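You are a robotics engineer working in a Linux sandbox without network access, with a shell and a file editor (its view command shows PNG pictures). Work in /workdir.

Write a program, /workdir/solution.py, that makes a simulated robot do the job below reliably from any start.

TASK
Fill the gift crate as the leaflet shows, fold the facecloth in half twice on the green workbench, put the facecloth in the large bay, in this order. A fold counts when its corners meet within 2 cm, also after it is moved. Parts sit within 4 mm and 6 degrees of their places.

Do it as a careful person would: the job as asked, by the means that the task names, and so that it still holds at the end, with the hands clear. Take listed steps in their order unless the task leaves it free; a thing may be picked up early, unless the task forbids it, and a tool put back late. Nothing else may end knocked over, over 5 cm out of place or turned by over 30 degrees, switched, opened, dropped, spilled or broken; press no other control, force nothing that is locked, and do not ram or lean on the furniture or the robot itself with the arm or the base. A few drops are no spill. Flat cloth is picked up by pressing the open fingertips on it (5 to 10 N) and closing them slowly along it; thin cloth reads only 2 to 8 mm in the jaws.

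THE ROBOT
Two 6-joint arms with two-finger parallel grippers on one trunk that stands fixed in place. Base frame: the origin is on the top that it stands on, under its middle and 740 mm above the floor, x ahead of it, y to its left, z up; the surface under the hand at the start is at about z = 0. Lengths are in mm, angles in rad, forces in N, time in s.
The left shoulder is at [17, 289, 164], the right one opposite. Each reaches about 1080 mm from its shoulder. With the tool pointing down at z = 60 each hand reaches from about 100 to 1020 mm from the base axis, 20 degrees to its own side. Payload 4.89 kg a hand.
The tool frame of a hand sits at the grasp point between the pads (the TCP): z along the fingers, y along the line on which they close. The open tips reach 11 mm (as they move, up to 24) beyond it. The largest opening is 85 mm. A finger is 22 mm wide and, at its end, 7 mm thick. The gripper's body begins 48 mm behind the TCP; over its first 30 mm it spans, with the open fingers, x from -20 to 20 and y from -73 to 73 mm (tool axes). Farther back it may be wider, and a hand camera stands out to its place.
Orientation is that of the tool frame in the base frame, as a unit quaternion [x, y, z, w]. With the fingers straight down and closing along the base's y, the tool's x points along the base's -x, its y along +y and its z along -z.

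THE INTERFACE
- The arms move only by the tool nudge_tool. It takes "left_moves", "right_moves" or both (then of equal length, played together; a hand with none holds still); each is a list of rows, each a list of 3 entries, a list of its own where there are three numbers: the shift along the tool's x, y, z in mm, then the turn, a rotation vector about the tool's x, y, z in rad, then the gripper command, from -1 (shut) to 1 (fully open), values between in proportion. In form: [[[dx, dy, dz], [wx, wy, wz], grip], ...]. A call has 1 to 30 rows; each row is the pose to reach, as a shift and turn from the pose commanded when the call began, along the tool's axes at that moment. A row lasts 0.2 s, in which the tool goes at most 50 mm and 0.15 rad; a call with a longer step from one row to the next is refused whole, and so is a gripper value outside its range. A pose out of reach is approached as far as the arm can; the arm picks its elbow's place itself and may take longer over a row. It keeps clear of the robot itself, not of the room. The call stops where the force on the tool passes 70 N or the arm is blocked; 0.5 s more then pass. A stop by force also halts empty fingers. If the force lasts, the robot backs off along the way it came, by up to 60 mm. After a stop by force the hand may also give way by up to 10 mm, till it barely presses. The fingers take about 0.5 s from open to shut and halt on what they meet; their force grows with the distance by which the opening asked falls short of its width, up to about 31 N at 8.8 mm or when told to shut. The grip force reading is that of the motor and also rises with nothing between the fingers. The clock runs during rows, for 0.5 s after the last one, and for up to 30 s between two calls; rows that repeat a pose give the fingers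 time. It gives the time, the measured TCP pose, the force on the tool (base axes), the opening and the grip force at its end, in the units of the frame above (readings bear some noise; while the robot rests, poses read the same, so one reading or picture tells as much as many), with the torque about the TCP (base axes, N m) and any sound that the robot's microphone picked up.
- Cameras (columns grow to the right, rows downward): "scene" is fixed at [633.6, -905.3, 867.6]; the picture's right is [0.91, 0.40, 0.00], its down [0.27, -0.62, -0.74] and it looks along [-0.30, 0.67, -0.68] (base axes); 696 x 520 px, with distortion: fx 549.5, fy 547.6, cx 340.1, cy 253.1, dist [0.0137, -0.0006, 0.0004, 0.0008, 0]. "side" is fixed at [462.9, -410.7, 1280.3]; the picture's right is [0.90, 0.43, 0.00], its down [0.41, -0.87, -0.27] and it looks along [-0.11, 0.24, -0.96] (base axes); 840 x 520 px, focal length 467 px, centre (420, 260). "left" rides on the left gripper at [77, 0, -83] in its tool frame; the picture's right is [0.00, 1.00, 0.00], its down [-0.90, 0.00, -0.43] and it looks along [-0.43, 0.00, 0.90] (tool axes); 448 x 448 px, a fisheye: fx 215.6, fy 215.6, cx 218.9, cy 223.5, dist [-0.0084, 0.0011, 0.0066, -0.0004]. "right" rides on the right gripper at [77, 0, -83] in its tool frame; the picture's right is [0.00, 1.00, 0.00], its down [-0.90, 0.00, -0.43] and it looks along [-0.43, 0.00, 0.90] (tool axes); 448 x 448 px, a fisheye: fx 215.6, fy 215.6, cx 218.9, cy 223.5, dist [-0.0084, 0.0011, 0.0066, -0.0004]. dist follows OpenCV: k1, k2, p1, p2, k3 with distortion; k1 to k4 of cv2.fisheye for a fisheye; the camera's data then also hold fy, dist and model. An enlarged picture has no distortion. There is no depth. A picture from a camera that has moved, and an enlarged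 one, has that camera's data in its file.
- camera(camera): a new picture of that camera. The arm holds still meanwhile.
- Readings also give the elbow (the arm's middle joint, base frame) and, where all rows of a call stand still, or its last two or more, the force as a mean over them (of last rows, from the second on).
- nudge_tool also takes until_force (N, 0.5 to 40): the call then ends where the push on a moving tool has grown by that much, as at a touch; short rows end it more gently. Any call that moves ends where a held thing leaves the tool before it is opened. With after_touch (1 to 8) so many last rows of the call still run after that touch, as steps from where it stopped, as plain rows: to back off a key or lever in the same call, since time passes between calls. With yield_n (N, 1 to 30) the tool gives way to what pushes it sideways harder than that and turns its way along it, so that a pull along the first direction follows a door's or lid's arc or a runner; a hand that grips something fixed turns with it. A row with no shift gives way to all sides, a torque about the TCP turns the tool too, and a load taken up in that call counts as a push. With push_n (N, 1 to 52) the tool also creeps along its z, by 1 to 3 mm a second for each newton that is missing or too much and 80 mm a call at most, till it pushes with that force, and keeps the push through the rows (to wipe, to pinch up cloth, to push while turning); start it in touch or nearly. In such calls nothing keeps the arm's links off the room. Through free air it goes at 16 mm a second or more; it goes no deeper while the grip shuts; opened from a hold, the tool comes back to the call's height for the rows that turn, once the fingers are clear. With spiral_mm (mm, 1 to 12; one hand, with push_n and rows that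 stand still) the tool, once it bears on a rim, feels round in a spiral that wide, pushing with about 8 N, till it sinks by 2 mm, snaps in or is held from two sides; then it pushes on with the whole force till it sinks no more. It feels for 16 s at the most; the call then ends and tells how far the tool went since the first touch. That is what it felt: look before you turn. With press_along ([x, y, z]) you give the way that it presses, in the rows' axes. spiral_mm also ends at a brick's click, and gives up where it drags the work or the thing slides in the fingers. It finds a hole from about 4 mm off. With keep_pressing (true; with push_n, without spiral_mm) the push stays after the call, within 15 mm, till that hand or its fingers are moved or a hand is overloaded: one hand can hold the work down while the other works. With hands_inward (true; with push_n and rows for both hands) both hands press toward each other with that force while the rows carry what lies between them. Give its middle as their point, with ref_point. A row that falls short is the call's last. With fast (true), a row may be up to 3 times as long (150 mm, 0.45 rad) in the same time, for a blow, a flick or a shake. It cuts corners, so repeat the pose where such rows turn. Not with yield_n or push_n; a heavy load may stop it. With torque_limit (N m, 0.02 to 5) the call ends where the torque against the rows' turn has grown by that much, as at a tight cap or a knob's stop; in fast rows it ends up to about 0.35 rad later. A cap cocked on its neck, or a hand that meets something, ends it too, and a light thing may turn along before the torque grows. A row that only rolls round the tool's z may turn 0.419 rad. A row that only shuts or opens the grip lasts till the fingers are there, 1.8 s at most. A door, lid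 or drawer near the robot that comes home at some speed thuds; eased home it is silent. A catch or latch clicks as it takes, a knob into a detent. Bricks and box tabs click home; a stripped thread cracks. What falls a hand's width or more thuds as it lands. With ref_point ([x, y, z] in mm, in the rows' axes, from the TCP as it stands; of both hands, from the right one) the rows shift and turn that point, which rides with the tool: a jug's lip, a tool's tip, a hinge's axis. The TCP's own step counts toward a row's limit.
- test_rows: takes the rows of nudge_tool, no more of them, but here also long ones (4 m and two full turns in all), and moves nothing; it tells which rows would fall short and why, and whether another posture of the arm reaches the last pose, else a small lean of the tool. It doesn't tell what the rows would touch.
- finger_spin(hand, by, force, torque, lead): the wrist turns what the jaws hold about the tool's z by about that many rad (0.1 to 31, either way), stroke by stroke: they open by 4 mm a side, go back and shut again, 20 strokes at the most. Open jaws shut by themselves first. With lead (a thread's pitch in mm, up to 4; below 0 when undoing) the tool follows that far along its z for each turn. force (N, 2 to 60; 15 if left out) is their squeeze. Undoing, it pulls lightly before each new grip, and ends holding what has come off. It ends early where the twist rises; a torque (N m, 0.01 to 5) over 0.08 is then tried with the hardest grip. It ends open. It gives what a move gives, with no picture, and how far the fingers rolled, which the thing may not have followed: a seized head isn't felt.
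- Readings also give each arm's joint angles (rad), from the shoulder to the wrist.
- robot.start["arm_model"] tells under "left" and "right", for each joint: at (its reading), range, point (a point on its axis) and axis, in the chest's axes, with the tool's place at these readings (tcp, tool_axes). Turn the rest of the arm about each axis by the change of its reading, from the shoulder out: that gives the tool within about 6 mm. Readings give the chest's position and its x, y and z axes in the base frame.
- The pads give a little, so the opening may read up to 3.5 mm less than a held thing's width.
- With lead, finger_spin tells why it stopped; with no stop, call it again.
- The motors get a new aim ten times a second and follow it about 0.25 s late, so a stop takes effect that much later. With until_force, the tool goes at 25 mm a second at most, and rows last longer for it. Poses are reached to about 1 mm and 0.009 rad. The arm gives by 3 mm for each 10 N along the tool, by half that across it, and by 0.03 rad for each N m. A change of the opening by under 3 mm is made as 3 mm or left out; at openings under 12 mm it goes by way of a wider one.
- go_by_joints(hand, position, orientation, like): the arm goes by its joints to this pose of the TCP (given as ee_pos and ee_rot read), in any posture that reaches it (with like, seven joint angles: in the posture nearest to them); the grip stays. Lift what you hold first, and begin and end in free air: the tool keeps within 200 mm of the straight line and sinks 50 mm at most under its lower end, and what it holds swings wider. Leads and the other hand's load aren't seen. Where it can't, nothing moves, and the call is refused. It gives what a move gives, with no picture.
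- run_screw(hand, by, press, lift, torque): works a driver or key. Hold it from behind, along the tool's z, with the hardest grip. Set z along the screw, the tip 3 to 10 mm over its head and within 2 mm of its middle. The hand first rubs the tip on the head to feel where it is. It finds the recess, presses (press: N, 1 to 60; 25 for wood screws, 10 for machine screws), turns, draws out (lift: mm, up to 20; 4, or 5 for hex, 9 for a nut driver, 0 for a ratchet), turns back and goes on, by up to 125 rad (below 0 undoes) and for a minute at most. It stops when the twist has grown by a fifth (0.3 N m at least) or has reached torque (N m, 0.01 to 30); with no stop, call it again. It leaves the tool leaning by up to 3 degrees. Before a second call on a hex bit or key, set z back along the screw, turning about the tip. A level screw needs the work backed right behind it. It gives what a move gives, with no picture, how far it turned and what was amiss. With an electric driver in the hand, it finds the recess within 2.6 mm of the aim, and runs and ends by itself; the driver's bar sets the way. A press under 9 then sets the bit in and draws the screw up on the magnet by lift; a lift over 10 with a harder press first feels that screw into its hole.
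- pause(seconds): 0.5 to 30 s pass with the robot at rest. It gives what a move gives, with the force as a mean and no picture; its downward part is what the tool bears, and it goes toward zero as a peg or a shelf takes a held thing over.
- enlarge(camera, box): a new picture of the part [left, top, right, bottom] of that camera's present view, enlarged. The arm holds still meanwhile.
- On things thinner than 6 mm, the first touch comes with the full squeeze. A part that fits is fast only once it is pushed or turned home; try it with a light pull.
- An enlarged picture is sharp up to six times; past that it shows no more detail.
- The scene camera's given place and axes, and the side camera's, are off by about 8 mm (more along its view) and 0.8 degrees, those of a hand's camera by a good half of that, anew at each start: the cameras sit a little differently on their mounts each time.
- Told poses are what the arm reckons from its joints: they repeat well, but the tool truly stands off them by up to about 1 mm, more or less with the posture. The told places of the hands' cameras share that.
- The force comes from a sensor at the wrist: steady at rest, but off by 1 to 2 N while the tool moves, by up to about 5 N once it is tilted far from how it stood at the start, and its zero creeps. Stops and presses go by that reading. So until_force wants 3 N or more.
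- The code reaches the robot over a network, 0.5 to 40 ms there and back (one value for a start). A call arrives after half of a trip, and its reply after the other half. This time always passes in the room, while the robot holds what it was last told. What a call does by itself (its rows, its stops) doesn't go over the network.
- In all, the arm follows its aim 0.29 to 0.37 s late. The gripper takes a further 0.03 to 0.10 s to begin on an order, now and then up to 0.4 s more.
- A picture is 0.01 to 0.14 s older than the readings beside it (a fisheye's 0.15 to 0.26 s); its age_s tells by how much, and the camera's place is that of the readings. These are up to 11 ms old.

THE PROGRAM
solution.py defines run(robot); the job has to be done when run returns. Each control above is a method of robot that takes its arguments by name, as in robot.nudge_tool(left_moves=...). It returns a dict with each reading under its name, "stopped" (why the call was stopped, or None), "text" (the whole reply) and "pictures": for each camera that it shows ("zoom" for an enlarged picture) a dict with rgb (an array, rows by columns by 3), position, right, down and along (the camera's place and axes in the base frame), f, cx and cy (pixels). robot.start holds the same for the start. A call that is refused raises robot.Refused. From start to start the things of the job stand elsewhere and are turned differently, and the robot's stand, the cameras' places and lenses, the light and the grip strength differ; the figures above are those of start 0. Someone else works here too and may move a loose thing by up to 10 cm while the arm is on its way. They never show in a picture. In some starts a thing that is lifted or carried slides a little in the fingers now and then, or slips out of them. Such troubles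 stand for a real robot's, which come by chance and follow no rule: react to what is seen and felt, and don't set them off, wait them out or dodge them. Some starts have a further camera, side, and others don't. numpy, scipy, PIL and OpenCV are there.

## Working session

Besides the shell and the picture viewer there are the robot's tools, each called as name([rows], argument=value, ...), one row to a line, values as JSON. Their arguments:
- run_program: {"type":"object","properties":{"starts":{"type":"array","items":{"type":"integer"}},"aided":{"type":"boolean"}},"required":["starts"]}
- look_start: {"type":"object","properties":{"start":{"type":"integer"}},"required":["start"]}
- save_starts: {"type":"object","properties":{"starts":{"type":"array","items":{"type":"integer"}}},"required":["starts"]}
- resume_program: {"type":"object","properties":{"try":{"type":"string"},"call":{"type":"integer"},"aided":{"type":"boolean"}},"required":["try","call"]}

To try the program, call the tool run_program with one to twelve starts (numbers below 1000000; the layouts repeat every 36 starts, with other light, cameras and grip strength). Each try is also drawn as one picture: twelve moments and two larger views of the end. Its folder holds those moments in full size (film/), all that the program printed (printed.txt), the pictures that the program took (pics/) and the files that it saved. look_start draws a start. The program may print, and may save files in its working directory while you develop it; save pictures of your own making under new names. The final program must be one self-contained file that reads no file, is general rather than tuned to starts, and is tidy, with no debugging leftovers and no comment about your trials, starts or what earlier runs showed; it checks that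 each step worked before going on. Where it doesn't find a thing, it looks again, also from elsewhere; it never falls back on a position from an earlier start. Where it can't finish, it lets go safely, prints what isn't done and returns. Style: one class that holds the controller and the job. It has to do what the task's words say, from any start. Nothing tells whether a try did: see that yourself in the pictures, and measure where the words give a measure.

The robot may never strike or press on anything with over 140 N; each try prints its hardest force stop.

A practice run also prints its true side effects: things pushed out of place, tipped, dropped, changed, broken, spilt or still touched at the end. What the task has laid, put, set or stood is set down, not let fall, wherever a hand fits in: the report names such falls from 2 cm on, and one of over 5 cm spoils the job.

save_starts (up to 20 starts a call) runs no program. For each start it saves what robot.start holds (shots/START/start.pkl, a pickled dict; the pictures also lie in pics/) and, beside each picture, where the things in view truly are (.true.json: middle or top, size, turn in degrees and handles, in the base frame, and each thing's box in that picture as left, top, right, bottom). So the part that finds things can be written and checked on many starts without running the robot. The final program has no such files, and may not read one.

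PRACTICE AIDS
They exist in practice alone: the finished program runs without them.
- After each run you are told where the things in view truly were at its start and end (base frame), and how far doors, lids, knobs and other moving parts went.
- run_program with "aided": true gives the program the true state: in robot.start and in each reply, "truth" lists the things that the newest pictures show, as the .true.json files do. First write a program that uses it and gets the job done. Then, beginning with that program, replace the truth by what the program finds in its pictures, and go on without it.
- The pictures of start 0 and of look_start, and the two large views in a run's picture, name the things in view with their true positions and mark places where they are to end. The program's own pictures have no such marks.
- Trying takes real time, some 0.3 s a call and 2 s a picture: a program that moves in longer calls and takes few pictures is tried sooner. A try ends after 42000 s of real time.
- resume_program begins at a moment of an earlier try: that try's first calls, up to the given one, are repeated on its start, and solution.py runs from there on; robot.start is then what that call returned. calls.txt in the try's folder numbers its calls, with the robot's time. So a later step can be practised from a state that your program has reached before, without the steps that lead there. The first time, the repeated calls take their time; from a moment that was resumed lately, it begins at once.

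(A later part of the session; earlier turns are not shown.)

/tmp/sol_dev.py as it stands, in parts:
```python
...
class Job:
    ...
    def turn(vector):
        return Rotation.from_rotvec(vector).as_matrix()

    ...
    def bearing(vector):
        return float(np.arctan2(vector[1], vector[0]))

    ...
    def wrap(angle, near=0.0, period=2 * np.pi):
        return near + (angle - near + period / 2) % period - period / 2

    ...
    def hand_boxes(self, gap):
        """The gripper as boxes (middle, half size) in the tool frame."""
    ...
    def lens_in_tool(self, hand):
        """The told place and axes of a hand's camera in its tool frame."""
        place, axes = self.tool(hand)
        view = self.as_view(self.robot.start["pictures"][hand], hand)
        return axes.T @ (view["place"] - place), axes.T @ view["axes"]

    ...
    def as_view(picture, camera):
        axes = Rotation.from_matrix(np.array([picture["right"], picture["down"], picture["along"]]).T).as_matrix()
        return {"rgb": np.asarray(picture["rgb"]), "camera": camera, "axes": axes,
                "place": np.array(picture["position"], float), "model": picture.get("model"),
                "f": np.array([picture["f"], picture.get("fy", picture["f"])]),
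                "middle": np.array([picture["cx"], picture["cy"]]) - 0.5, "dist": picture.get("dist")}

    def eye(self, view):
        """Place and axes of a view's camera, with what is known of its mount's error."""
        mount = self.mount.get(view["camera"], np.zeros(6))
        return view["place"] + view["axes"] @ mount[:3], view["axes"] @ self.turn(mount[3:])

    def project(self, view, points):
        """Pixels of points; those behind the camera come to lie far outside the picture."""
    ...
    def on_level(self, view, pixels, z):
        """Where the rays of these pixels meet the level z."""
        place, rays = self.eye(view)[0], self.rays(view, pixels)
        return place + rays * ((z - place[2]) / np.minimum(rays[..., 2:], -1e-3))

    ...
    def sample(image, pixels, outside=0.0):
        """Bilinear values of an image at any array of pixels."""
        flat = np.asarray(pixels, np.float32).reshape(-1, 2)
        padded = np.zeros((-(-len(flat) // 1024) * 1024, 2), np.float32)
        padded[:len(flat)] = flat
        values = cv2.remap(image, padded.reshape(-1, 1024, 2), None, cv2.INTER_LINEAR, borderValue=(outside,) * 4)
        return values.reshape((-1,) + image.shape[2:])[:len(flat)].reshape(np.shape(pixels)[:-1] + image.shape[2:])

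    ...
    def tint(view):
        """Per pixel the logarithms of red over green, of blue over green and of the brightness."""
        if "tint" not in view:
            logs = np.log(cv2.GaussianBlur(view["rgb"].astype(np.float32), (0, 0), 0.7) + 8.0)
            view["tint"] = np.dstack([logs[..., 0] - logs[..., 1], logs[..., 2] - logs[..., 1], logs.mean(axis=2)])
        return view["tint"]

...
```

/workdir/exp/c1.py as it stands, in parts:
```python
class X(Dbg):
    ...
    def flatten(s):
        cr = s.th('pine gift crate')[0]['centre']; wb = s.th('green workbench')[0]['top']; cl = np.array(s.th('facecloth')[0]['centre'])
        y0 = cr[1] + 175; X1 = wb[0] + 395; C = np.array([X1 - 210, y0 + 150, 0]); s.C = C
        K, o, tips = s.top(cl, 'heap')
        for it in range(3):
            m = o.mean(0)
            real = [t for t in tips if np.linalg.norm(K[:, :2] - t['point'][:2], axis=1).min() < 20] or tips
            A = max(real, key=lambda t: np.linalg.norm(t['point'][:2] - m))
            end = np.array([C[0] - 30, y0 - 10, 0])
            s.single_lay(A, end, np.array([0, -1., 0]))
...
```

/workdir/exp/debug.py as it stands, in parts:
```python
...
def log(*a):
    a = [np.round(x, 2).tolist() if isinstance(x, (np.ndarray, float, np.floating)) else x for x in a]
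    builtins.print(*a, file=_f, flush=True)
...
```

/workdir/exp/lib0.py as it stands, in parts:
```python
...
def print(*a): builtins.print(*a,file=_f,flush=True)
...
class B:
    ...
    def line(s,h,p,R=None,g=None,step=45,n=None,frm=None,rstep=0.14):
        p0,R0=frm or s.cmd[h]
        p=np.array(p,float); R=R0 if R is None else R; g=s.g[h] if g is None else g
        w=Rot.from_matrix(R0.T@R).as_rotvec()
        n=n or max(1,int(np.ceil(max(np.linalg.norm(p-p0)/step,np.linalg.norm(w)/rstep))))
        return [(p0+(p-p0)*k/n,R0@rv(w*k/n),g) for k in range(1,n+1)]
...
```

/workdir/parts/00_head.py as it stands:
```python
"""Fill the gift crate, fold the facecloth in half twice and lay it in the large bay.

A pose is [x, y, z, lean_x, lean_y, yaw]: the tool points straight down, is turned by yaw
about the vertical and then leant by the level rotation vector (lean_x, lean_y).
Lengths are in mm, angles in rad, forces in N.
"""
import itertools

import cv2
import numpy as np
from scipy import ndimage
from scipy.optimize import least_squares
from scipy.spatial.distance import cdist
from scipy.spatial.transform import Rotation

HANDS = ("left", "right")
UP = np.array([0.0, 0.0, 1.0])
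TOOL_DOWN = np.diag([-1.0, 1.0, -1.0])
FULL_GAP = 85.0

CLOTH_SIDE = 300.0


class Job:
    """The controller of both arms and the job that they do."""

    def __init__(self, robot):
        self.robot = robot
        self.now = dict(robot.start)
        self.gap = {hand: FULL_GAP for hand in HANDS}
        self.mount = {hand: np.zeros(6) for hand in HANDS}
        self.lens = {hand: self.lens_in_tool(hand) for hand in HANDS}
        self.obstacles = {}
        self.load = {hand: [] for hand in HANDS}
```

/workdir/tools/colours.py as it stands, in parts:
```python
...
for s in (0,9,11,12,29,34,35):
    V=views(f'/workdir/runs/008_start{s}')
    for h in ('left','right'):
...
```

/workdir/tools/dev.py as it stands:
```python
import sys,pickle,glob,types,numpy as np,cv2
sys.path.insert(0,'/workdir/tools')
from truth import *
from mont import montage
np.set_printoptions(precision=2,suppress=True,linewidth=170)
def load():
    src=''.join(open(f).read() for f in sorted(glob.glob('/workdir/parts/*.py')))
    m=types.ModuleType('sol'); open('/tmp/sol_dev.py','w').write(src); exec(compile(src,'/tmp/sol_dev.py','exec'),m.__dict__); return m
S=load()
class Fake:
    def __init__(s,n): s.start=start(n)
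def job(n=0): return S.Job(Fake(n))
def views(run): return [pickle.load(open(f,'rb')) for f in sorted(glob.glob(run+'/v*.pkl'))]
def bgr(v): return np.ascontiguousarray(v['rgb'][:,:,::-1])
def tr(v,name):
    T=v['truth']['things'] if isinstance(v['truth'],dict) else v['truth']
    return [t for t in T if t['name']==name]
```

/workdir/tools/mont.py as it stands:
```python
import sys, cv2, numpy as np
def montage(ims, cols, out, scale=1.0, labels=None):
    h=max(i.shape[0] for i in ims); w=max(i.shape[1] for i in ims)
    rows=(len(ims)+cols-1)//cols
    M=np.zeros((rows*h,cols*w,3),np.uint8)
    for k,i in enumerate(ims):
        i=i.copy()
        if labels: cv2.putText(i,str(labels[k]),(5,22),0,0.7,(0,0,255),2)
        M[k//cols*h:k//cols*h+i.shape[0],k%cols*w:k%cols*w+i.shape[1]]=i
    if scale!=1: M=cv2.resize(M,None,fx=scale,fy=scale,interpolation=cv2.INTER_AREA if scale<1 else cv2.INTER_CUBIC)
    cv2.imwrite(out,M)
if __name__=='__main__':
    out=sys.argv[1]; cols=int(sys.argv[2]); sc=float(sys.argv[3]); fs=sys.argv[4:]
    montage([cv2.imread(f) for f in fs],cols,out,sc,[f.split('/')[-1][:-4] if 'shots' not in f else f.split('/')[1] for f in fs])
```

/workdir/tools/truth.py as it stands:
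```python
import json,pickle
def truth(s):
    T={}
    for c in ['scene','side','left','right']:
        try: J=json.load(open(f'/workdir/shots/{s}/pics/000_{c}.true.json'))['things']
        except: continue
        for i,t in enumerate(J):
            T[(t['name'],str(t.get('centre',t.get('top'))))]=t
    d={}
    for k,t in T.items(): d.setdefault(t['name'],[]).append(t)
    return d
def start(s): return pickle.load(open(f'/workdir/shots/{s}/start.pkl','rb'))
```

View /workdir/view/a.png

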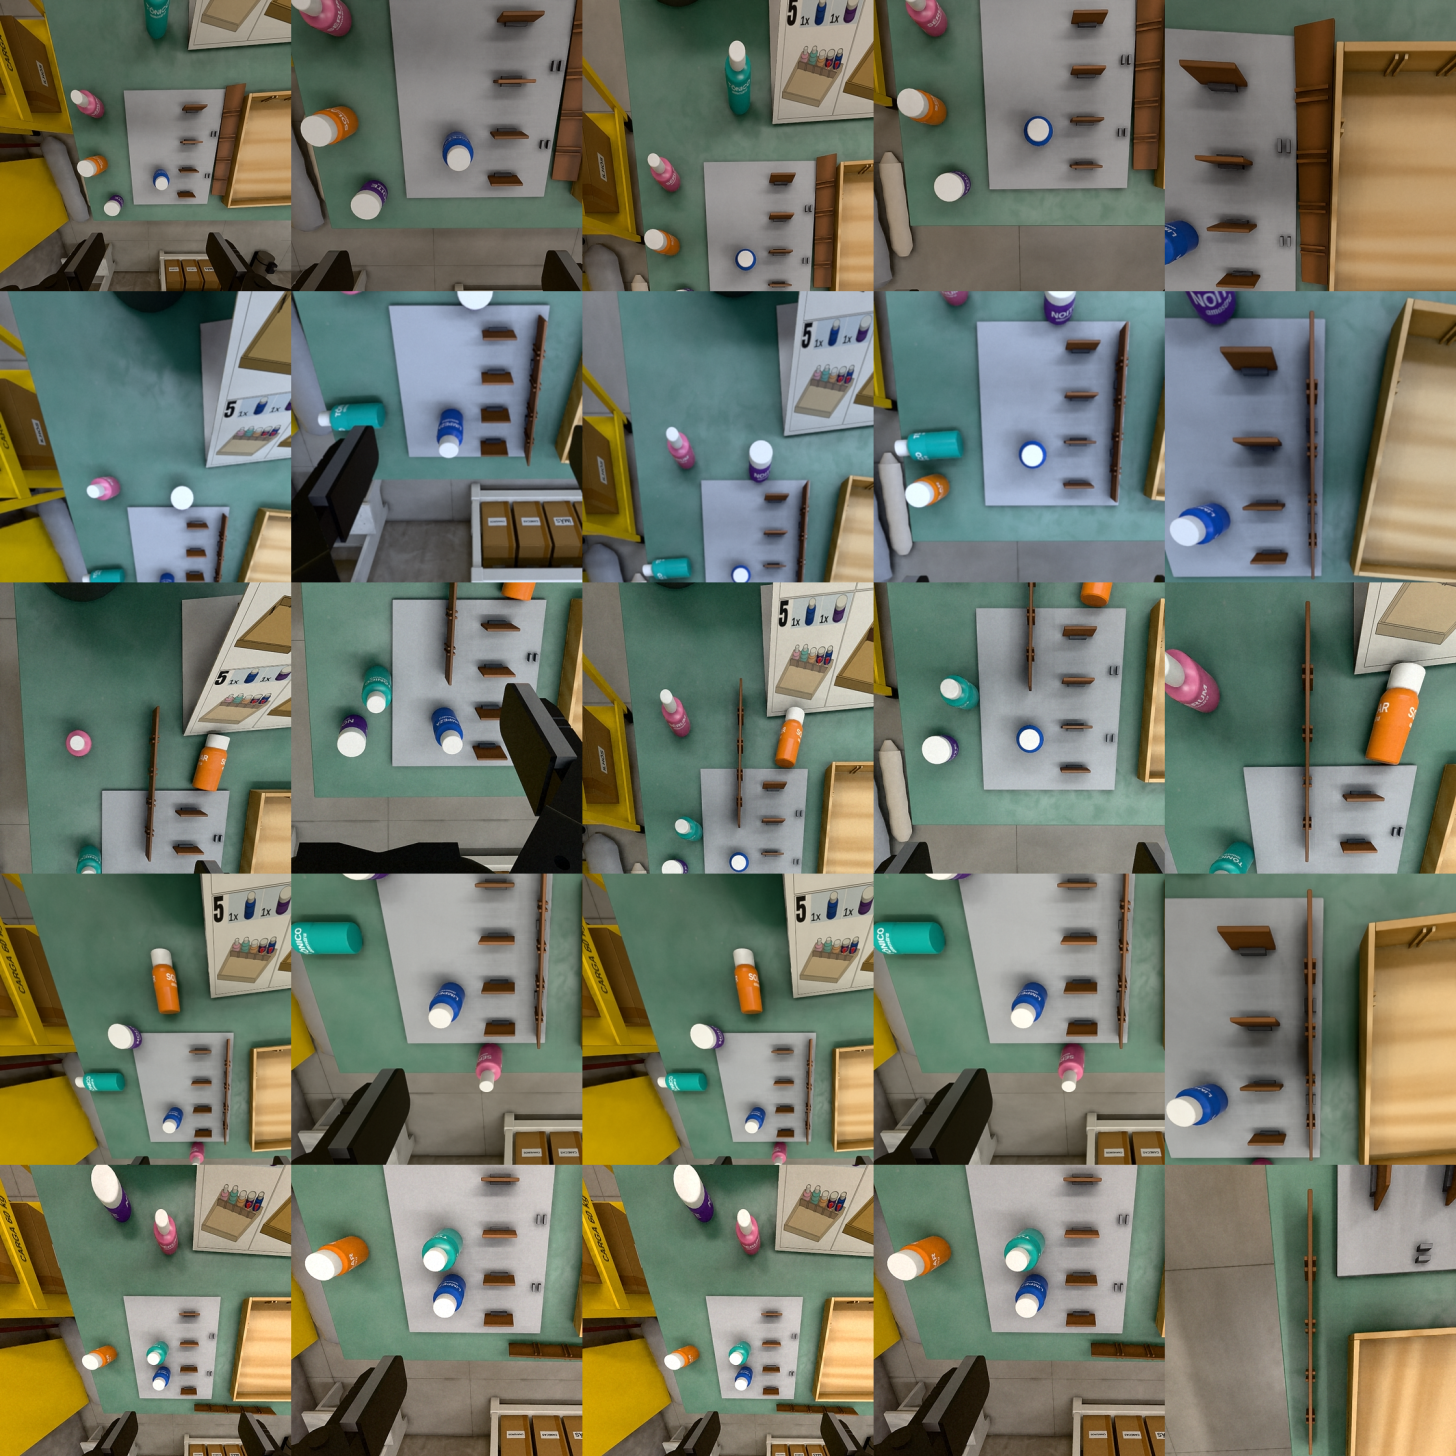

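```bash
cd /workdir/tools && cat > scatter.py <<'EOF'
from dev import *
j=job(0)
def bench(v):
    t=j.tint(v); m=(t[...,0]<-0.1)&(t[...,0]>-0.65)&(t[...,1]<0.12)&(t[...,1]>-0.45)&(t[...,2]>3.8)
    return t[m]
A=np.zeros((700,800,3),np.uint8); B=A.copy(); rng=np.random.default_rng(0); P=[];C=[]
for s in (0,9,11,12,29,34,35):
    V=views(f'/workdir/runs/008_start{s}')
    for h in ('left','right'):
        W=[v for v in V if v['camera']==h]
        c=np.median(np.concatenate([bench(v) for v in W]),axis=0)
        for v in W:
            if v['model']=='fisheye' or v['tag'] in ('over','leaflet'): continue
            t=j.tint(v); g=np.linalg.norm(cv2.morphologyEx(t,cv2.MORPH_GRADIENT,np.ones((3,3))),axis=2)
            X=j.on_level(v,np.stack(np.meshgrid(np.arange(448),np.arange(448)),-1),20)
            wb=truth(s)['green workbench'][0]['top']
            m=(g<0.15)&(X[...,1]>wb[1]-600)&(X[...,0]<wb[0]+400)
            k=rng.random(m.sum())<0.15
            P.append((t[m]-c+[-0.23,-0.14,0])[k]); C.append(bgr(v)[m][k])
P=np.concatenate(P);C=np.concatenate(C); o=rng.permutation(len(P)); P=P[o];C=C[o]
x=np.clip(((P[:,0]+2.2)*200).astype(int),0,799); A[:]=B[:]=60
A[np.clip(((1.5-P[:,1])*200).astype(int),0,699),x]=C
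B[np.clip(((1.0-P[:,2])*250).astype(int),0,699),x]=C
for I,f,top,rg in ((A,200,1.5,np.arange(-2,1.6,0.5)),(B,250,1.0,np.arange(-1.5,1.1,0.5))):
    for a in np.arange(-2,1.8,0.5): cv2.line(I,(int((a+2.2)*200),0),(int((a+2.2)*200),699),(110,110,110)); cv2.putText(I,str(a),(int((a+2.2)*200),690),0,.45,(255,255,255))
    for a in rg: cv2.line(I,(0,int((top-a)*f)),(799,int((top-a)*f)),(110,110,110)); cv2.putText(I,str(a),(2,int((top-a)*f)+12),0,.45,(255,255,255))
cv2.imwrite('/workdir/view/a.png',np.hstack([A,B]))
EOF
python3 scatter.py
```

```text
(no output)
```

View /workdir/view/a.png

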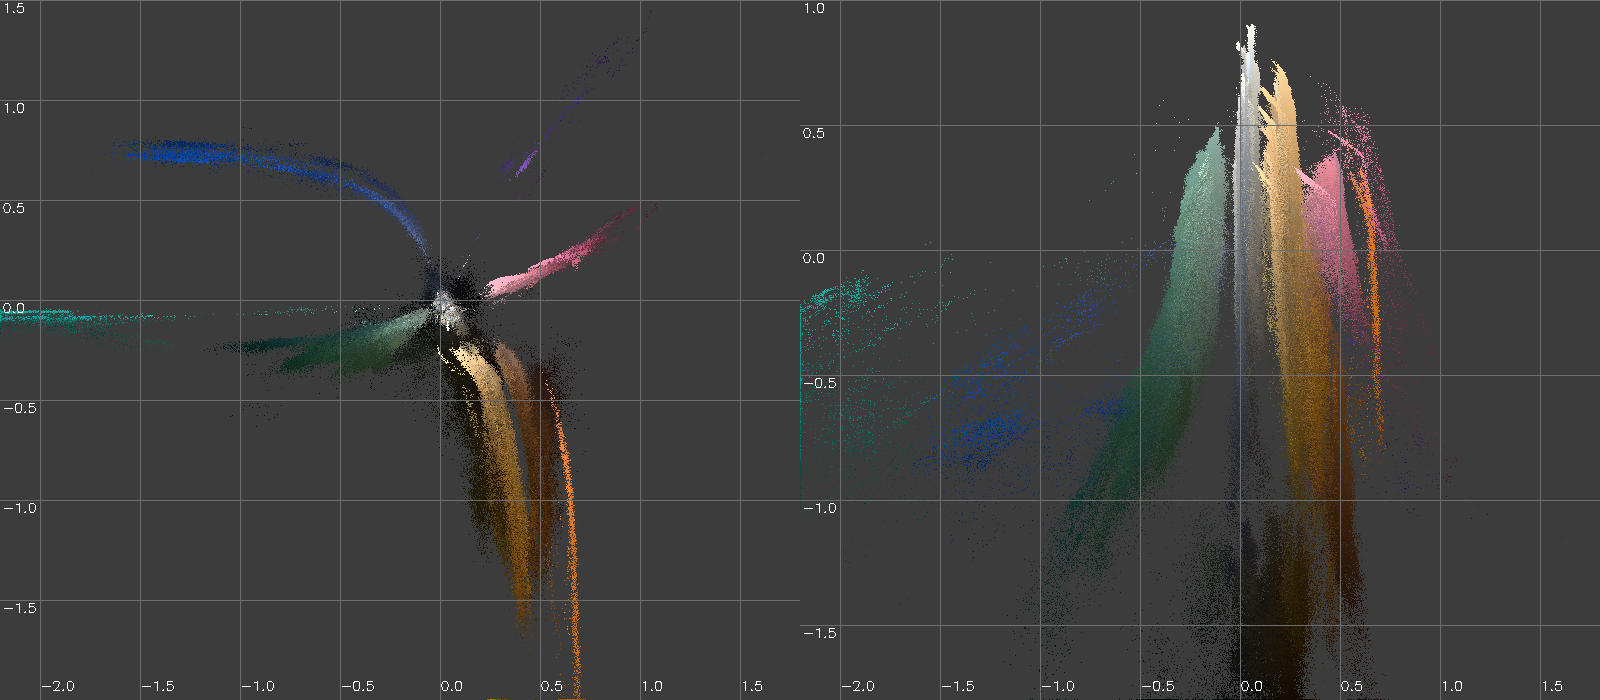

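```bash
cd /workdir/tools && cat > scatter.py <<'EOF'
from dev import *
j=job(0)
def bench(v):
    t=j.tint(v); m=(t[...,0]<-0.1)&(t[...,0]>-0.45)&(t[...,1]<0.12)&(t[...,1]>-0.45)&(t[...,2]>4.5)
    return t[m]
A=np.zeros((500,900,3),np.uint8); B=A.copy(); rng=np.random.default_rng(0); P=[];C=[]
for s in (0,9,11,12,29,34,35):
    V=views(f'/workdir/runs/008_start{s}')
    for h in ('left','right'):
        W=[v for v in V if v['camera']==h]
        c=np.median(bench(j.as_view(start(s)['pictures'][h],h)),axis=0)
        gain=np.exp([-0.23-c[0],0,-0.14-c[1]]).astype(np.float32)
        for v in W:
            if v['model']=='fisheye' or v['tag'] in ('over','leaflet'): continue
            t=j.tint(v); g=np.linalg.norm(cv2.morphologyEx(t,cv2.MORPH_GRADIENT,np.ones((3,3))),axis=2)
            X=j.on_level(v,np.stack(np.meshgrid(np.arange(448),np.arange(448)),-1),20)
            wb=truth(s)['green workbench'][0]['top']
            H=cv2.cvtColor(cv2.GaussianBlur(v['rgb'].astype(np.float32),(0,0),0.8)*gain/255,cv2.COLOR_RGB2HSV)
            m=(g<0.35)&(X[...,1]>wb[1]-600)&(X[...,0]<wb[0]+400)&(H[...,2]>0.13)
            k=rng.random(m.sum())<0.1
            P.append(H[m][k]); C.append(bgr(v)[m][k])
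P=np.concatenate(P);C=np.concatenate(C); o=rng.permutation(len(P)); P=P[o];C=C[o]
A[:]=B[:]=60
fx=lambda h: np.interp(h,[0,60,360],[0,360,899]).astype(int)
x=fx(P[:,0]); A[np.clip(((1-P[:,1])*500).astype(int),0,499),x]=C
m=P[:,1]>0.2
B[np.clip(((1.1-P[m,2])*450).astype(int),0,499),x[m]]=C[m]
for I,f,top in ((A,500,1.0),(B,450,1.1)):
    for a in [10,20,30,40,50,60,120,150,180,210,240,270,300,330]: cv2.line(I,(int(fx(a)),0),(int(fx(a)),699),(110,110,110)); cv2.putText(I,str(a),(int(fx(a)),490),0,.45,(255,255,255))
    for a in (0.2,0.4,0.6,0.8): cv2.line(I,(0,int((top-a)*f)),(899,int((top-a)*f)),(110,110,110)); cv2.putText(I,str(a),(2,int((top-a)*f)+12),0,.45,(255,255,255))
cv2.imwrite('/workdir/view/a.png',np.vstack([A,B]))
EOF
python3 scatter.py
```

```text
(no output)
```

View /workdir/view/a.png

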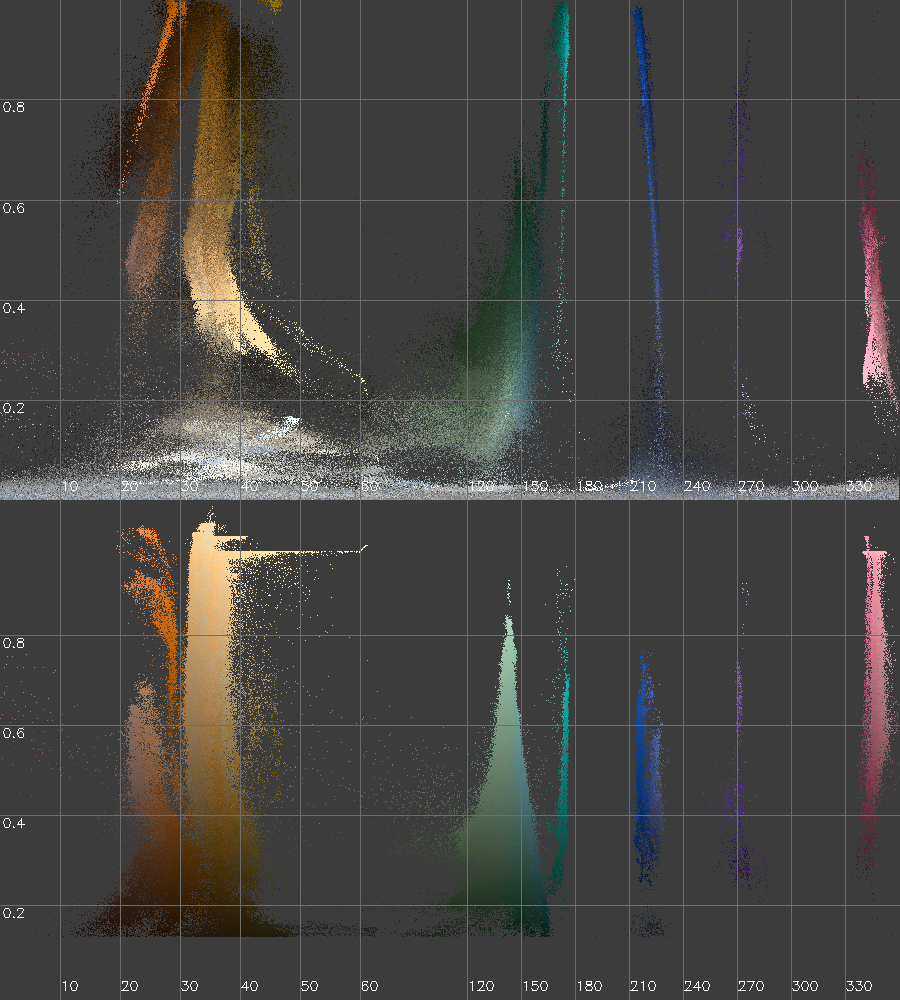

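```bash
cd /workdir && cat > parts/25_fit.py <<'EOF'

    # ------------------------------------------------------------------ colours

    def balance(self, view):
        """Take a camera's colour cast from the green of the bench."""
        logs = np.log(cv2.GaussianBlur(view["rgb"].astype(np.float32), (0, 0), 0.8) + 8.0)
        red, blue = logs[..., 0] - logs[..., 1], logs[..., 2] - logs[..., 1]
        green = (abs(red + 0.27) < 0.18) & (abs(blue + 0.16) < 0.28) & (logs[..., 1] > 4.55)
        if green.mean() > 0.02:
            self.gain[view["camera"]] = np.exp([-0.23 - np.median(red[green]), 0.0, -0.14 - np.median(blue[green])])

    @staticmethod
    def ramp(values, low, high):
        return np.clip((values - low) / (high - low), 0.0, 1.0)

    def shade(self, view, colour):
        """Per pixel, from 0 to 1, how well it matches a colour."""
        if "hsv" not in view:
            view["smooth"] = cv2.GaussianBlur(view["rgb"].astype(np.float32), (0, 0), 0.7)
            balanced = view["smooth"] * (self.gain[view["camera"]] / 255.0).astype(np.float32)
            view["hsv"] = cv2.split(cv2.cvtColor(balanced, cv2.COLOR_RGB2HSV))
        if colour not in view:
            hue, saturation, value = view["hsv"]
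            middle, spread, least = COLOURS[colour]
            if colour in ("wood", "brown"):
                hue = hue - 4.0 * self.ramp(saturation, 0.6, 1.0)
            match = self.ramp(abs(self.wrap(hue, middle, 360.0) - middle), spread + 2.0, spread - 2.0)
            match = match * self.ramp(saturation, least - 0.05, least + 0.05) * self.ramp(value, 0.05, 0.13)
            if colour == "white":
                match = self.ramp(saturation, 0.27, 0.19) * self.ramp(value, 0.3, 0.45)
            elif colour == "orange":
                match = match * self.ramp(saturation + value, 1.3, 1.42)
            elif colour == "brown":
                match = match * self.ramp(saturation + value, 1.48, 1.36)
            view[colour] = match.astype(np.float32)
        return view[colour]

    # ------------------------------------------------------------------ fitting shapes to pictures

    @staticmethod
    def box(half, middle=(0.0, 0.0, 0.0)):
        return np.array(list(itertools.product((-1.0, 1.0), repeat=3))) * half + middle

    @staticmethod
    def rings(profile):
        angles = np.linspace(0.0, 2 * np.pi, 36, endpoint=False)
        return np.concatenate([np.c_[radius * np.cos(angles), radius * np.sin(angles), np.full(36, z)]
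                               for z, radius in profile])

    def shape(self, kind):
        """A thing as convex solids in its own frame, each with its colour."""
        if kind == "crate":
            return [(self.box(CRATE_HALF, (0.0, 0.0, CRATE_HALF[2])), "wood")]
        if kind == "leaflet":
            return [(np.array([[x, y, z] for x, z in LEAFLET_FACE for y in (-LEAFLET_HALF, LEAFLET_HALF)]), "white")]
        if kind in DIVIDERS:
            return [(self.box(DIVIDERS[kind]), "brown")]
        radius, shoulder, neck, cap_radius, height = BOTTLES[kind]
        body = [(0.0, radius - 1.5), (1.5, radius), (shoulder, radius),
                ((shoulder + neck) / 2, 0.7 * radius + 0.3 * cap_radius), (neck, cap_radius)]
        cap = [(neck, cap_radius), (height - 0.8, cap_radius), (height, cap_radius - 0.8)]
        return [(self.rings(body) - UP * height / 2, kind), (self.rings(cap) - UP * height / 2, "white")]

    def thing(self, kind, place, axes):
        return {"kind": kind, "place": np.array(place, float), "axes": np.array(axes, float), "support": 0.0}

    @staticmethod
    def placed(thing, points):
        return thing["place"] + np.asarray(points, float) @ thing["axes"].T

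    def corners(self, thing):
        return self.placed(thing, np.concatenate([points for points, _ in self.shape(thing["kind"])]))

    def visible(self, view, points):
        """Which points lie inside the picture and are not hidden by the gripper."""
        pixels = self.project(view, points)
        seen = np.all((pixels > 3.0) & (pixels < np.array(view["rgb"].shape[1::-1]) - 4.0), axis=-1)
        place, axes = view["tool"]
        origin, ways = (self.eye(view)[0] - place) @ axes, (points - self.eye(view)[0]) @ axes + 1e-9
        for middle, half in self.hand_boxes(view["gap"]):
            cuts = (np.array([np.subtract(middle, half) - 3.0, np.add(middle, half) + 3.0]) - origin) / ways[..., None, :]
            enter, leave = cuts.min(axis=-2).max(axis=-1), cuts.max(axis=-2).min(axis=-1)
            seen &= (enter > leave) | (enter > 1.0) | (leave < 0.0)
        return seen

    def silhouette(self, view, thing, points):
        """Points along the outline of a solid, in its own frame, with the outward normals in the picture."""
        pixels = self.project(view, self.placed(thing, points))
        hull = cv2.convexHull(pixels.astype(np.float32), returnPoints=False)[:, 0]
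        starts, ends = points[hull], points[np.roll(hull, -1)]
        lengths = np.linalg.norm(ends - starts, axis=1)
        counts = np.where(lengths > 6.0, np.ceil(np.sqrt(lengths) * 2.5), np.where(lengths > 3.7, 4, 1)).astype(int)
        edges = np.repeat(np.arange(len(hull)), counts)
        shares = np.concatenate([(np.arange(count) + 1.0) / (count + 1.0) for count in counts])[:, None]
        own = starts[edges] + shares * (ends - starts)[edges]
        along = (self.project(view, self.placed(thing, own + 0.01 * (ends - starts)[edges]))
                 - self.project(view, self.placed(thing, own)))
        normals = along[:, ::-1] * [1.0, -1.0] / np.maximum(np.linalg.norm(along, axis=1, keepdims=True), 1e-9)
        return own, normals

    def find_edges(self, view, thing, reach):
        """For points of a thing's outline the nearby edges in a picture, as far as reach to either side."""
        solids, found = self.shape(thing["kind"]), []
        scale = np.linalg.norm(thing["place"] - self.eye(view)[0]) / view["f"][0]
        offsets = np.arange(-np.ceil(reach / scale) - 4.0, np.ceil(reach / scale) + 4.1, 0.5)
        for index, (points, colour) in enumerate(solids):
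            own, normals = self.silhouette(view, thing, points)
            pixels = self.project(view, self.placed(thing, own))
            keep = self.visible(view, self.placed(thing, own))
            if len(solids) > 1:
                cover = cv2.convexHull(self.project(view, self.placed(thing, solids[1 - index][0])).astype(np.float32))
                covered = np.array([cv2.pointPolygonTest(cover, pixel, True) > -1.5 for pixel in pixels.tolist()])
                cap_in_front = (self.eye(view)[0] - thing["place"]) @ thing["axes"][:, 2] > solids[1][0][:, 2].min()
                keep &= ~covered | (cap_in_front and index == 1)
            if not keep.any():
                continue
            own, normals, pixels = own[keep], normals[keep], pixels[keep]
            lines = pixels[:, None] + offsets[:, None] * normals[:, None]
            match = ndimage.uniform_filter1d(self.sample(self.shade(view, colour), lines), 4, axis=1)
            slope = np.linalg.norm(ndimage.gaussian_filter1d(self.sample(view["smooth"], lines), 1.2, axis=1, order=1), axis=2)
            inside = np.maximum(match[:, 4:-12], match[:, 1:-15])
            step = inside * (1.0 - (0.4 if colour == "white" else 0.9) * match[:, 14:-2])
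            peak = (slope[:, 8:-8] >= slope[:, 7:-9]) & (slope[:, 8:-8] >= slope[:, 9:-7])
            score = step * np.sqrt(np.minimum(slope[:, 8:-8] / 8.0, 1.0)) * (0.3 + 0.7 * peak)
            best = (score * (1.0 - 0.35 * abs(offsets[8:-8]) / offsets[-9])).argmax(axis=1)
            rows = np.arange(len(best))
            before, top, after = (slope[rows, best + 8 + k] for k in (-1, 0, 1))
            shift = offsets[best + 8] + np.clip(0.25 * (after - before) / np.maximum(2 * top - before - after, 1e-3), -0.25, 0.25)
            found.append((own, normals, pixels + shift[:, None] * normals, score[rows, best], shift))
        if not found:
            return None
        own, normals, targets, weights, shifts = (np.concatenate(column) for column in zip(*found))
        return {"view": view, "own": own, "normals": normals, "targets": targets, "weights": weights,
                "shifts": shifts, "scale": scale}

    def fit(self, thing, views, reach=12.0, slack=None, calibrate=None):
        """The thing moved onto its outlines in the views; with calibrate, that hand's camera is set right too.

        slack tells how freely it may shift along and turn about the base's axes.
        Its support is the share of the outline that lies on a matching edge.
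        """
        slack = np.r_[SLACK_FREE if slack is None else slack, 0.4, MOUNT_SLACK if calibrate else []]
        values = np.r_[np.zeros(7), self.mount[calibrate] if calibrate else []]
        moved = dict(thing)

        def misses(values, edges):
            moved.update(place=thing["place"] + values[:3], axes=self.turn(values[3:6]) @ thing["axes"])
            if calibrate:
                self.mount[calibrate] = values[7:]
            return np.concatenate([(np.sum((self.project(e["view"], self.placed(moved, e["own"])) - e["targets"])
                                           * e["normals"], axis=1) + values[6]) * e["scale"] for e in edges])

        while True:
            edges = [e for e in (self.find_edges(view, moved, reach) for view in views) if e]
            if not edges:
                return dict(thing, support=0.0)
            if reach < 1.0:
                break
            trust = np.concatenate([self.ramp(e["weights"], 0.1, 0.6) / (0.3 + e["scale"] + reach / 4)**2 for e in edges])
            steps = np.diag(np.minimum(slack, 1.0) * 1e-3)
            slopes = np.array([(misses(values + step, edges) - misses(values - step, edges)) / (2 * step.max()) for step in steps]).T
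            for _ in range(4):
                miss = misses(values, edges)
                weights = trust / (1.0 + (miss / (0.15 + reach / 5))**2)
                values = values - np.linalg.solve(slopes.T @ (weights[:, None] * slopes) + np.diag(slack**-2.0),
                                                  slopes.T @ (weights * miss) + values / slack**2)
            misses(values, edges)
            reach *= 0.65
        good = np.concatenate([(e["weights"] > 0.3) & (abs(e["shifts"]) < 0.8 + 0.6 / e["scale"]) for e in edges])
        return dict(moved, support=good.sum() / (len(good) + 4.0), swell=values[6])
EOF
python3 - <<'EOF'
p='/workdir/parts/00_head.py'; s=open(p).read()
s=s.replace('CLOTH_SIDE = 300.0\n','''MOUNT_SLACK = (5.0, 5.0, 8.0, 0.01, 0.01, 0.01)
SLACK_FREE = (30.0, 30.0, 10.0, 0.2, 0.2, 0.4)
SLACK_LEVEL = (30.0, 30.0, 0.01, 1e-4, 1e-4, 0.3)

# Hue, its spread and the least saturation.
COLOURS = {"wood": (42.0, 12.5, 0.25), "brown": (20.0, 10.0, 0.28), "orange": (24.0, 9.0, 0.58),
           "bench": (132.0, 34.0, 0.08), "teal": (177.0, 11.0, 0.45), "blue": (218.0, 16.0, 0.4),
           "purple": (272.0, 20.0, 0.3), "pink": (342.0, 20.0, 0.18), "white": (0.0, 180.0, 0.0)}

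CRATE_HALF = (126.0, 129.0, 20.0)
DIVIDERS = {"long": (122.5, 2.0, 18.0), "short": (22.5, 2.0, 18.0)}
# Radius, heights of shoulder and neck, radius of the cap, whole height.
BOTTLES = {"pink": (19.0, 55.0, 66.0, 10.0, 84.0), "teal": (20.0, 70.0, 80.0, 12.0, 96.0),
           "orange": (20.0, 60.0, 64.0, 17.5, 86.0), "purple": (20.5, 39.0, 40.0, 20.5, 56.0),
           "blue": (19.5, 52.0, 62.0, 14.5, 78.0)}
LEAFLET_HALF = 210.0
LEAFLET_FACE = ((96.0, 2.0), (-45.0, 265.0))
CLOTH_SIDE = 300.0
''')
s=s.replace("        self.obstacles = {}\n","        self.gain = {hand: np.ones(3) for hand in HANDS}\n        self.obstacles = {}\n")
open(p,'w').write(s)
EOF
cat >> tools/dev.py <<'EOF'
def tthing(j,t):
    n=t['name']; a=np.radians(t['yaw']); c=np.array(t['centre'],float); Rz=lambda a:j.turn([0,0,a])
    if 'crate' in n: return j.thing('crate',c*[1,1,0],Rz(a-np.pi/2))
    if 'leaflet' in n: return j.thing('leaflet',c*[1,1,0],Rz(a-np.pi/2))
    if 'divider' in n: return j.thing(n.split()[0],c,Rz(a)@j.turn([np.radians(t['tilt']) if t['tilt']>30 else 0,0,0]))
    return j.thing(n.split()[0],c,np.eye(3))
def draw(j,v,things,im=None,k=1):
    im=cv2.resize(bgr(v),None,fx=k,fy=k,interpolation=cv2.INTER_CUBIC) if im is None else im
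    for t in things:
        for P,c in j.shape(t['kind']):
            own,n=j.silhouette(v,t,P)
            for p in j.project(v,j.placed(t,own)): cv2.circle(im,tuple(((p+.5)*k*16-8).astype(int).tolist()),12,(0,0,255) if t['support']>0.5 else (255,0,255),-1,cv2.LINE_AA,4)
    return im
def calibrated(s,run):
    j=job(s); V=views(run); T=pickle.load(open(run+'/truth.pkl','rb')); out={}
    for h in ('left','right'):
        j.balance(j.as_view(start(s)['pictures'][h],h))
        W=[v for v in V if v['camera']==h and v['tag']=='crate']
        if W: out[h]=j.fit(tthing(j,[t for t in T if 'crate' in t['name']][0]),W,14,S.SLACK_LEVEL,h)
    return j,V,T,out
EOF
cd tools && python3 - <<'EOF'
from dev import *
import time
for s in (0,9,11,12,29,34,35):
    t0=time.time(); j,V,T,out=calibrated(s,f'/workdir/runs/008_start{s}'); t=[t for t in T if 'crate' in t['name']][0]
    for h,c in out.items():
        print(s,h,c['place'][:2]-t['centre'][:2],round(np.degrees(j.bearing(c['axes'][:,1]))-t['yaw'],2),'sup %.2f sw %.2f'%(c['support'],c['swell']),j.mount[h][:3],np.degrees(j.mount[h][3:]),
          [j.fit(c,[v],3,S.SLACK_LEVEL)['place'][:2]-c['place'][:2] for v in V if v['camera']==h and v['tag']=='crate'].__repr__().replace('array',''))
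print(time.time()-t0)
EOF
```

```text
0 left [-0.87 -0.05] -0.3 sup 0.90 sw 0.02 [ -3.26  -3.78 -12.79] [ 0.13 -0.35 -0.03] [([-0.12, -0.18]), ([-0.  ,  0.01]), ([-0.04,  0.05])]
9 left [0.86 1.51] 0.06 sup 0.92 sw 0.10 [-2.39  0.12 -4.28] [0.24 0.39 0.73] [([0.17, 0.14]), ([-0.18,  0.04]), ([-0.26, -0.07])]
9 right [1.16 1.67] 0.3 sup 0.94 sw -0.42 [-0.19 -2.37  9.1 ] [ 0.28 -0.02 -0.16] [([-0.03,  0.27]), ([-0.16, -0.09]), ([ 0.12, -0.09])]
11 left [ 1.09 -0.5 ] -0.28 sup 0.99 sw -0.00 [ 1.95 -3.3  -8.35] [-0.17  0.36  0.42] [([0.07, 0.04]), ([-0.06,  0.08]), ([-0.03, -0.05])]
11 right [ 0.52 -0.7 ] 0.21 sup 0.92 sw -0.14 [-0.5  -4.45  2.64] [-0.16  0.06 -0.21] [([-0.1 ,  0.19]), ([-0.07, -0.08]), ([-0.35,  0.33])]
12 left [ 0.48 -0.65] 0.54 sup 0.99 sw -0.24 [ 1.68 -4.09 -8.19] [ 0.   -0.28 -0.1 ] [([-0.07, -0.01]), ([-0.05,  0.05]), ([0.08, 0.  ])]
12 right [ 0.35 -0.65] 0.0 sup 0.86 sw -0.59 [-0.52 -5.14 -0.47] [-0.08 -0.18 -0.42] [([-0.1 ,  0.28]), ([-0.33, -0.13]), ([0.45, 0.02])]
29 left [ 0.07 -1.82] 0.36 sup 0.99 sw 0.08 [ 3.3  -0.31 -2.76] [ 0.04  0.35 -0.13] [([0.1 , 0.04]), ([-0.  ,  0.04]), ([-0.04, -0.06])]
29 right [ 0.76 -0.36] 0.57 sup 0.83 sw 0.17 [ 0.76 -2.79 -0.11] [-0.4 -0.2 -0.4] [([0.41, 0.64]), ([-0.04, -0.18]), ([-0.36, -0.06])]
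34 left [ 1.86 -1.12] 0.67 sup 0.96 sw 0.02 [ 0.99 -3.61  0.91] [-0.12 -0.17 -0.05] [([-0.02, -0.06]), ([-0.03,  0.17]), ([-0.16, -0.4 ])]
34 right [-0.4   0.36] 0.24 sup 0.99 sw 0.05 [-0.46  4.11  3.64] [-0.22  0.26  0.22] [([-0.01,  0.01]), ([-0.  , -0.02]), ([-0.06,  0.04])]
35 left [ 1.47 -1.36] -0.07 sup 0.94 sw -0.03 [-0.04 -3.52  9.75] [-0.29  0.1   0.52] [([-0.09, -0.15]), ([-0.11,  0.12]), ([ 0.19, -0.37])]
35 right [ 0.37 -0.58] 0.34 sup 0.91 sw -0.17 [ 3.23  3.74 -9.33] [-0.95 -0.21 -0.58] [([-0.3 ,  0.88]), ([-0.07, -0.08]), ([0.06, 0.01])]
0.18997883796691895
```

```bash
cd /workdir/tools && python3 - <<'EOF'
from dev import *
res=0.25
gx=np.arange(-130,-55,res); gy=np.arange(-133,133,res); acc=0; n=0; S2=[]
for s in (9,11,12,29,34,35):
    j,V,T,out=calibrated(s,f'/workdir/runs/008_start{s}')
    for v in V:
        if v['tag']=='crate':
            c=j.fit(out[v['camera']],[v],3,S.SLACK_LEVEL)
            X=j.placed(c,np.stack(np.broadcast_arrays(gx[:,None],gy[None,:],40.0),-1))
            m=j.visible(v,X)[...,None]; acc=acc+j.sample(bgr(v),j.project(v,X))*m.astype(float); n=n+m
    if s in (34,9):
      for v,q in zip([v for v in V if v['tag']=='slot'],((-120,-24.6),(-72,-123),(-120,73.8),(-72,123))):
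        g=np.arange(-13,13,0.1); X=j.placed(out['right'],np.stack(np.broadcast_arrays(q[0]+g[:,None],q[1]+g[None,:],40.0),-1))
        im=j.sample(bgr(v),j.project(v,X))
        for k in range(10,260,20): cv2.line(im,(k,0),(k,6 if k!=130 else 16),(0,0,255)); cv2.line(im,(0,k),(6 if k!=130 else 16,k),(0,0,255))
        S2.append(im)
A=(acc/np.maximum(n,1)).astype(np.uint8)
G=cv2.cvtColor(A,cv2.COLOR_BGR2GRAY).astype(float)
from scipy.signal import find_peaks
from scipy.ndimage import gaussian_filter1d as gf
def edges(p,g): d=gf(p,1.5,order=1); return [(round(g[i],2),round(d[i],1)) for i in find_peaks(abs(d),height=0.8)[0]]
print('near wall ribs',[round(gy[i],1) for i in find_peaks(gf(G[(gx>-119.5)&(gx<-117.5)].mean(0),2),prominence=8)[0]])
for sgn in (-1,1): print('side ribs',[round(gx[i],1) for i in find_peaks(gf(G[:,(sgn*gy>120.5)&(sgn*gy<122.5)].mean(1),2),prominence=8)[0]])
print('x prof',edges(G[:,(abs(gy)<12)].mean(1),gx)); print('y prof',edges(G[(gx>-105)&(gx<-90)].mean(0),gy))
M=np.vstack([np.hstack(S2[:4]),np.hstack(S2[4:8])])
cv2.imwrite('/workdir/view/a.png',np.vstack([A[:,:1040],M]))
EOF
```

```text
near wall ribs [np.float64(-125.0), np.float64(-78.0), np.float64(-70.2), np.float64(-48.2), np.float64(-28.8), np.float64(-20.8), np.float64(-0.2), np.float64(20.8), np.float64(28.8), np.float64(47.0), np.float64(70.2), np.float64(78.2), np.float64(125.0)]
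side ribs [np.float64(-122.0), np.float64(-75.2), np.float64(-67.2)]
side ribs [np.float64(-124.2), np.float64(-75.8), np.float64(-67.5)]
x prof [(np.float64(-125.75), np.float64(8.2)), (np.float64(-124.0), np.float64(-0.9)), (np.float64(-120.25), np.float64(-10.4)), (np.float64(-92.75), np.float64(1.5)), (np.float64(-78.5), np.float64(0.8))]
y prof [(np.float64(-128.75), np.float64(12.3)), (np.float64(-123.25), np.float64(-10.9)), (np.float64(-119.25), np.float64(-1.0)), (np.float64(-117.0), np.float64(-1.2)), (np.float64(119.25), np.float64(0.8)), (np.float64(123.0), np.float64(13.9)), (np.float64(128.75), np.float64(-12.0))]
```

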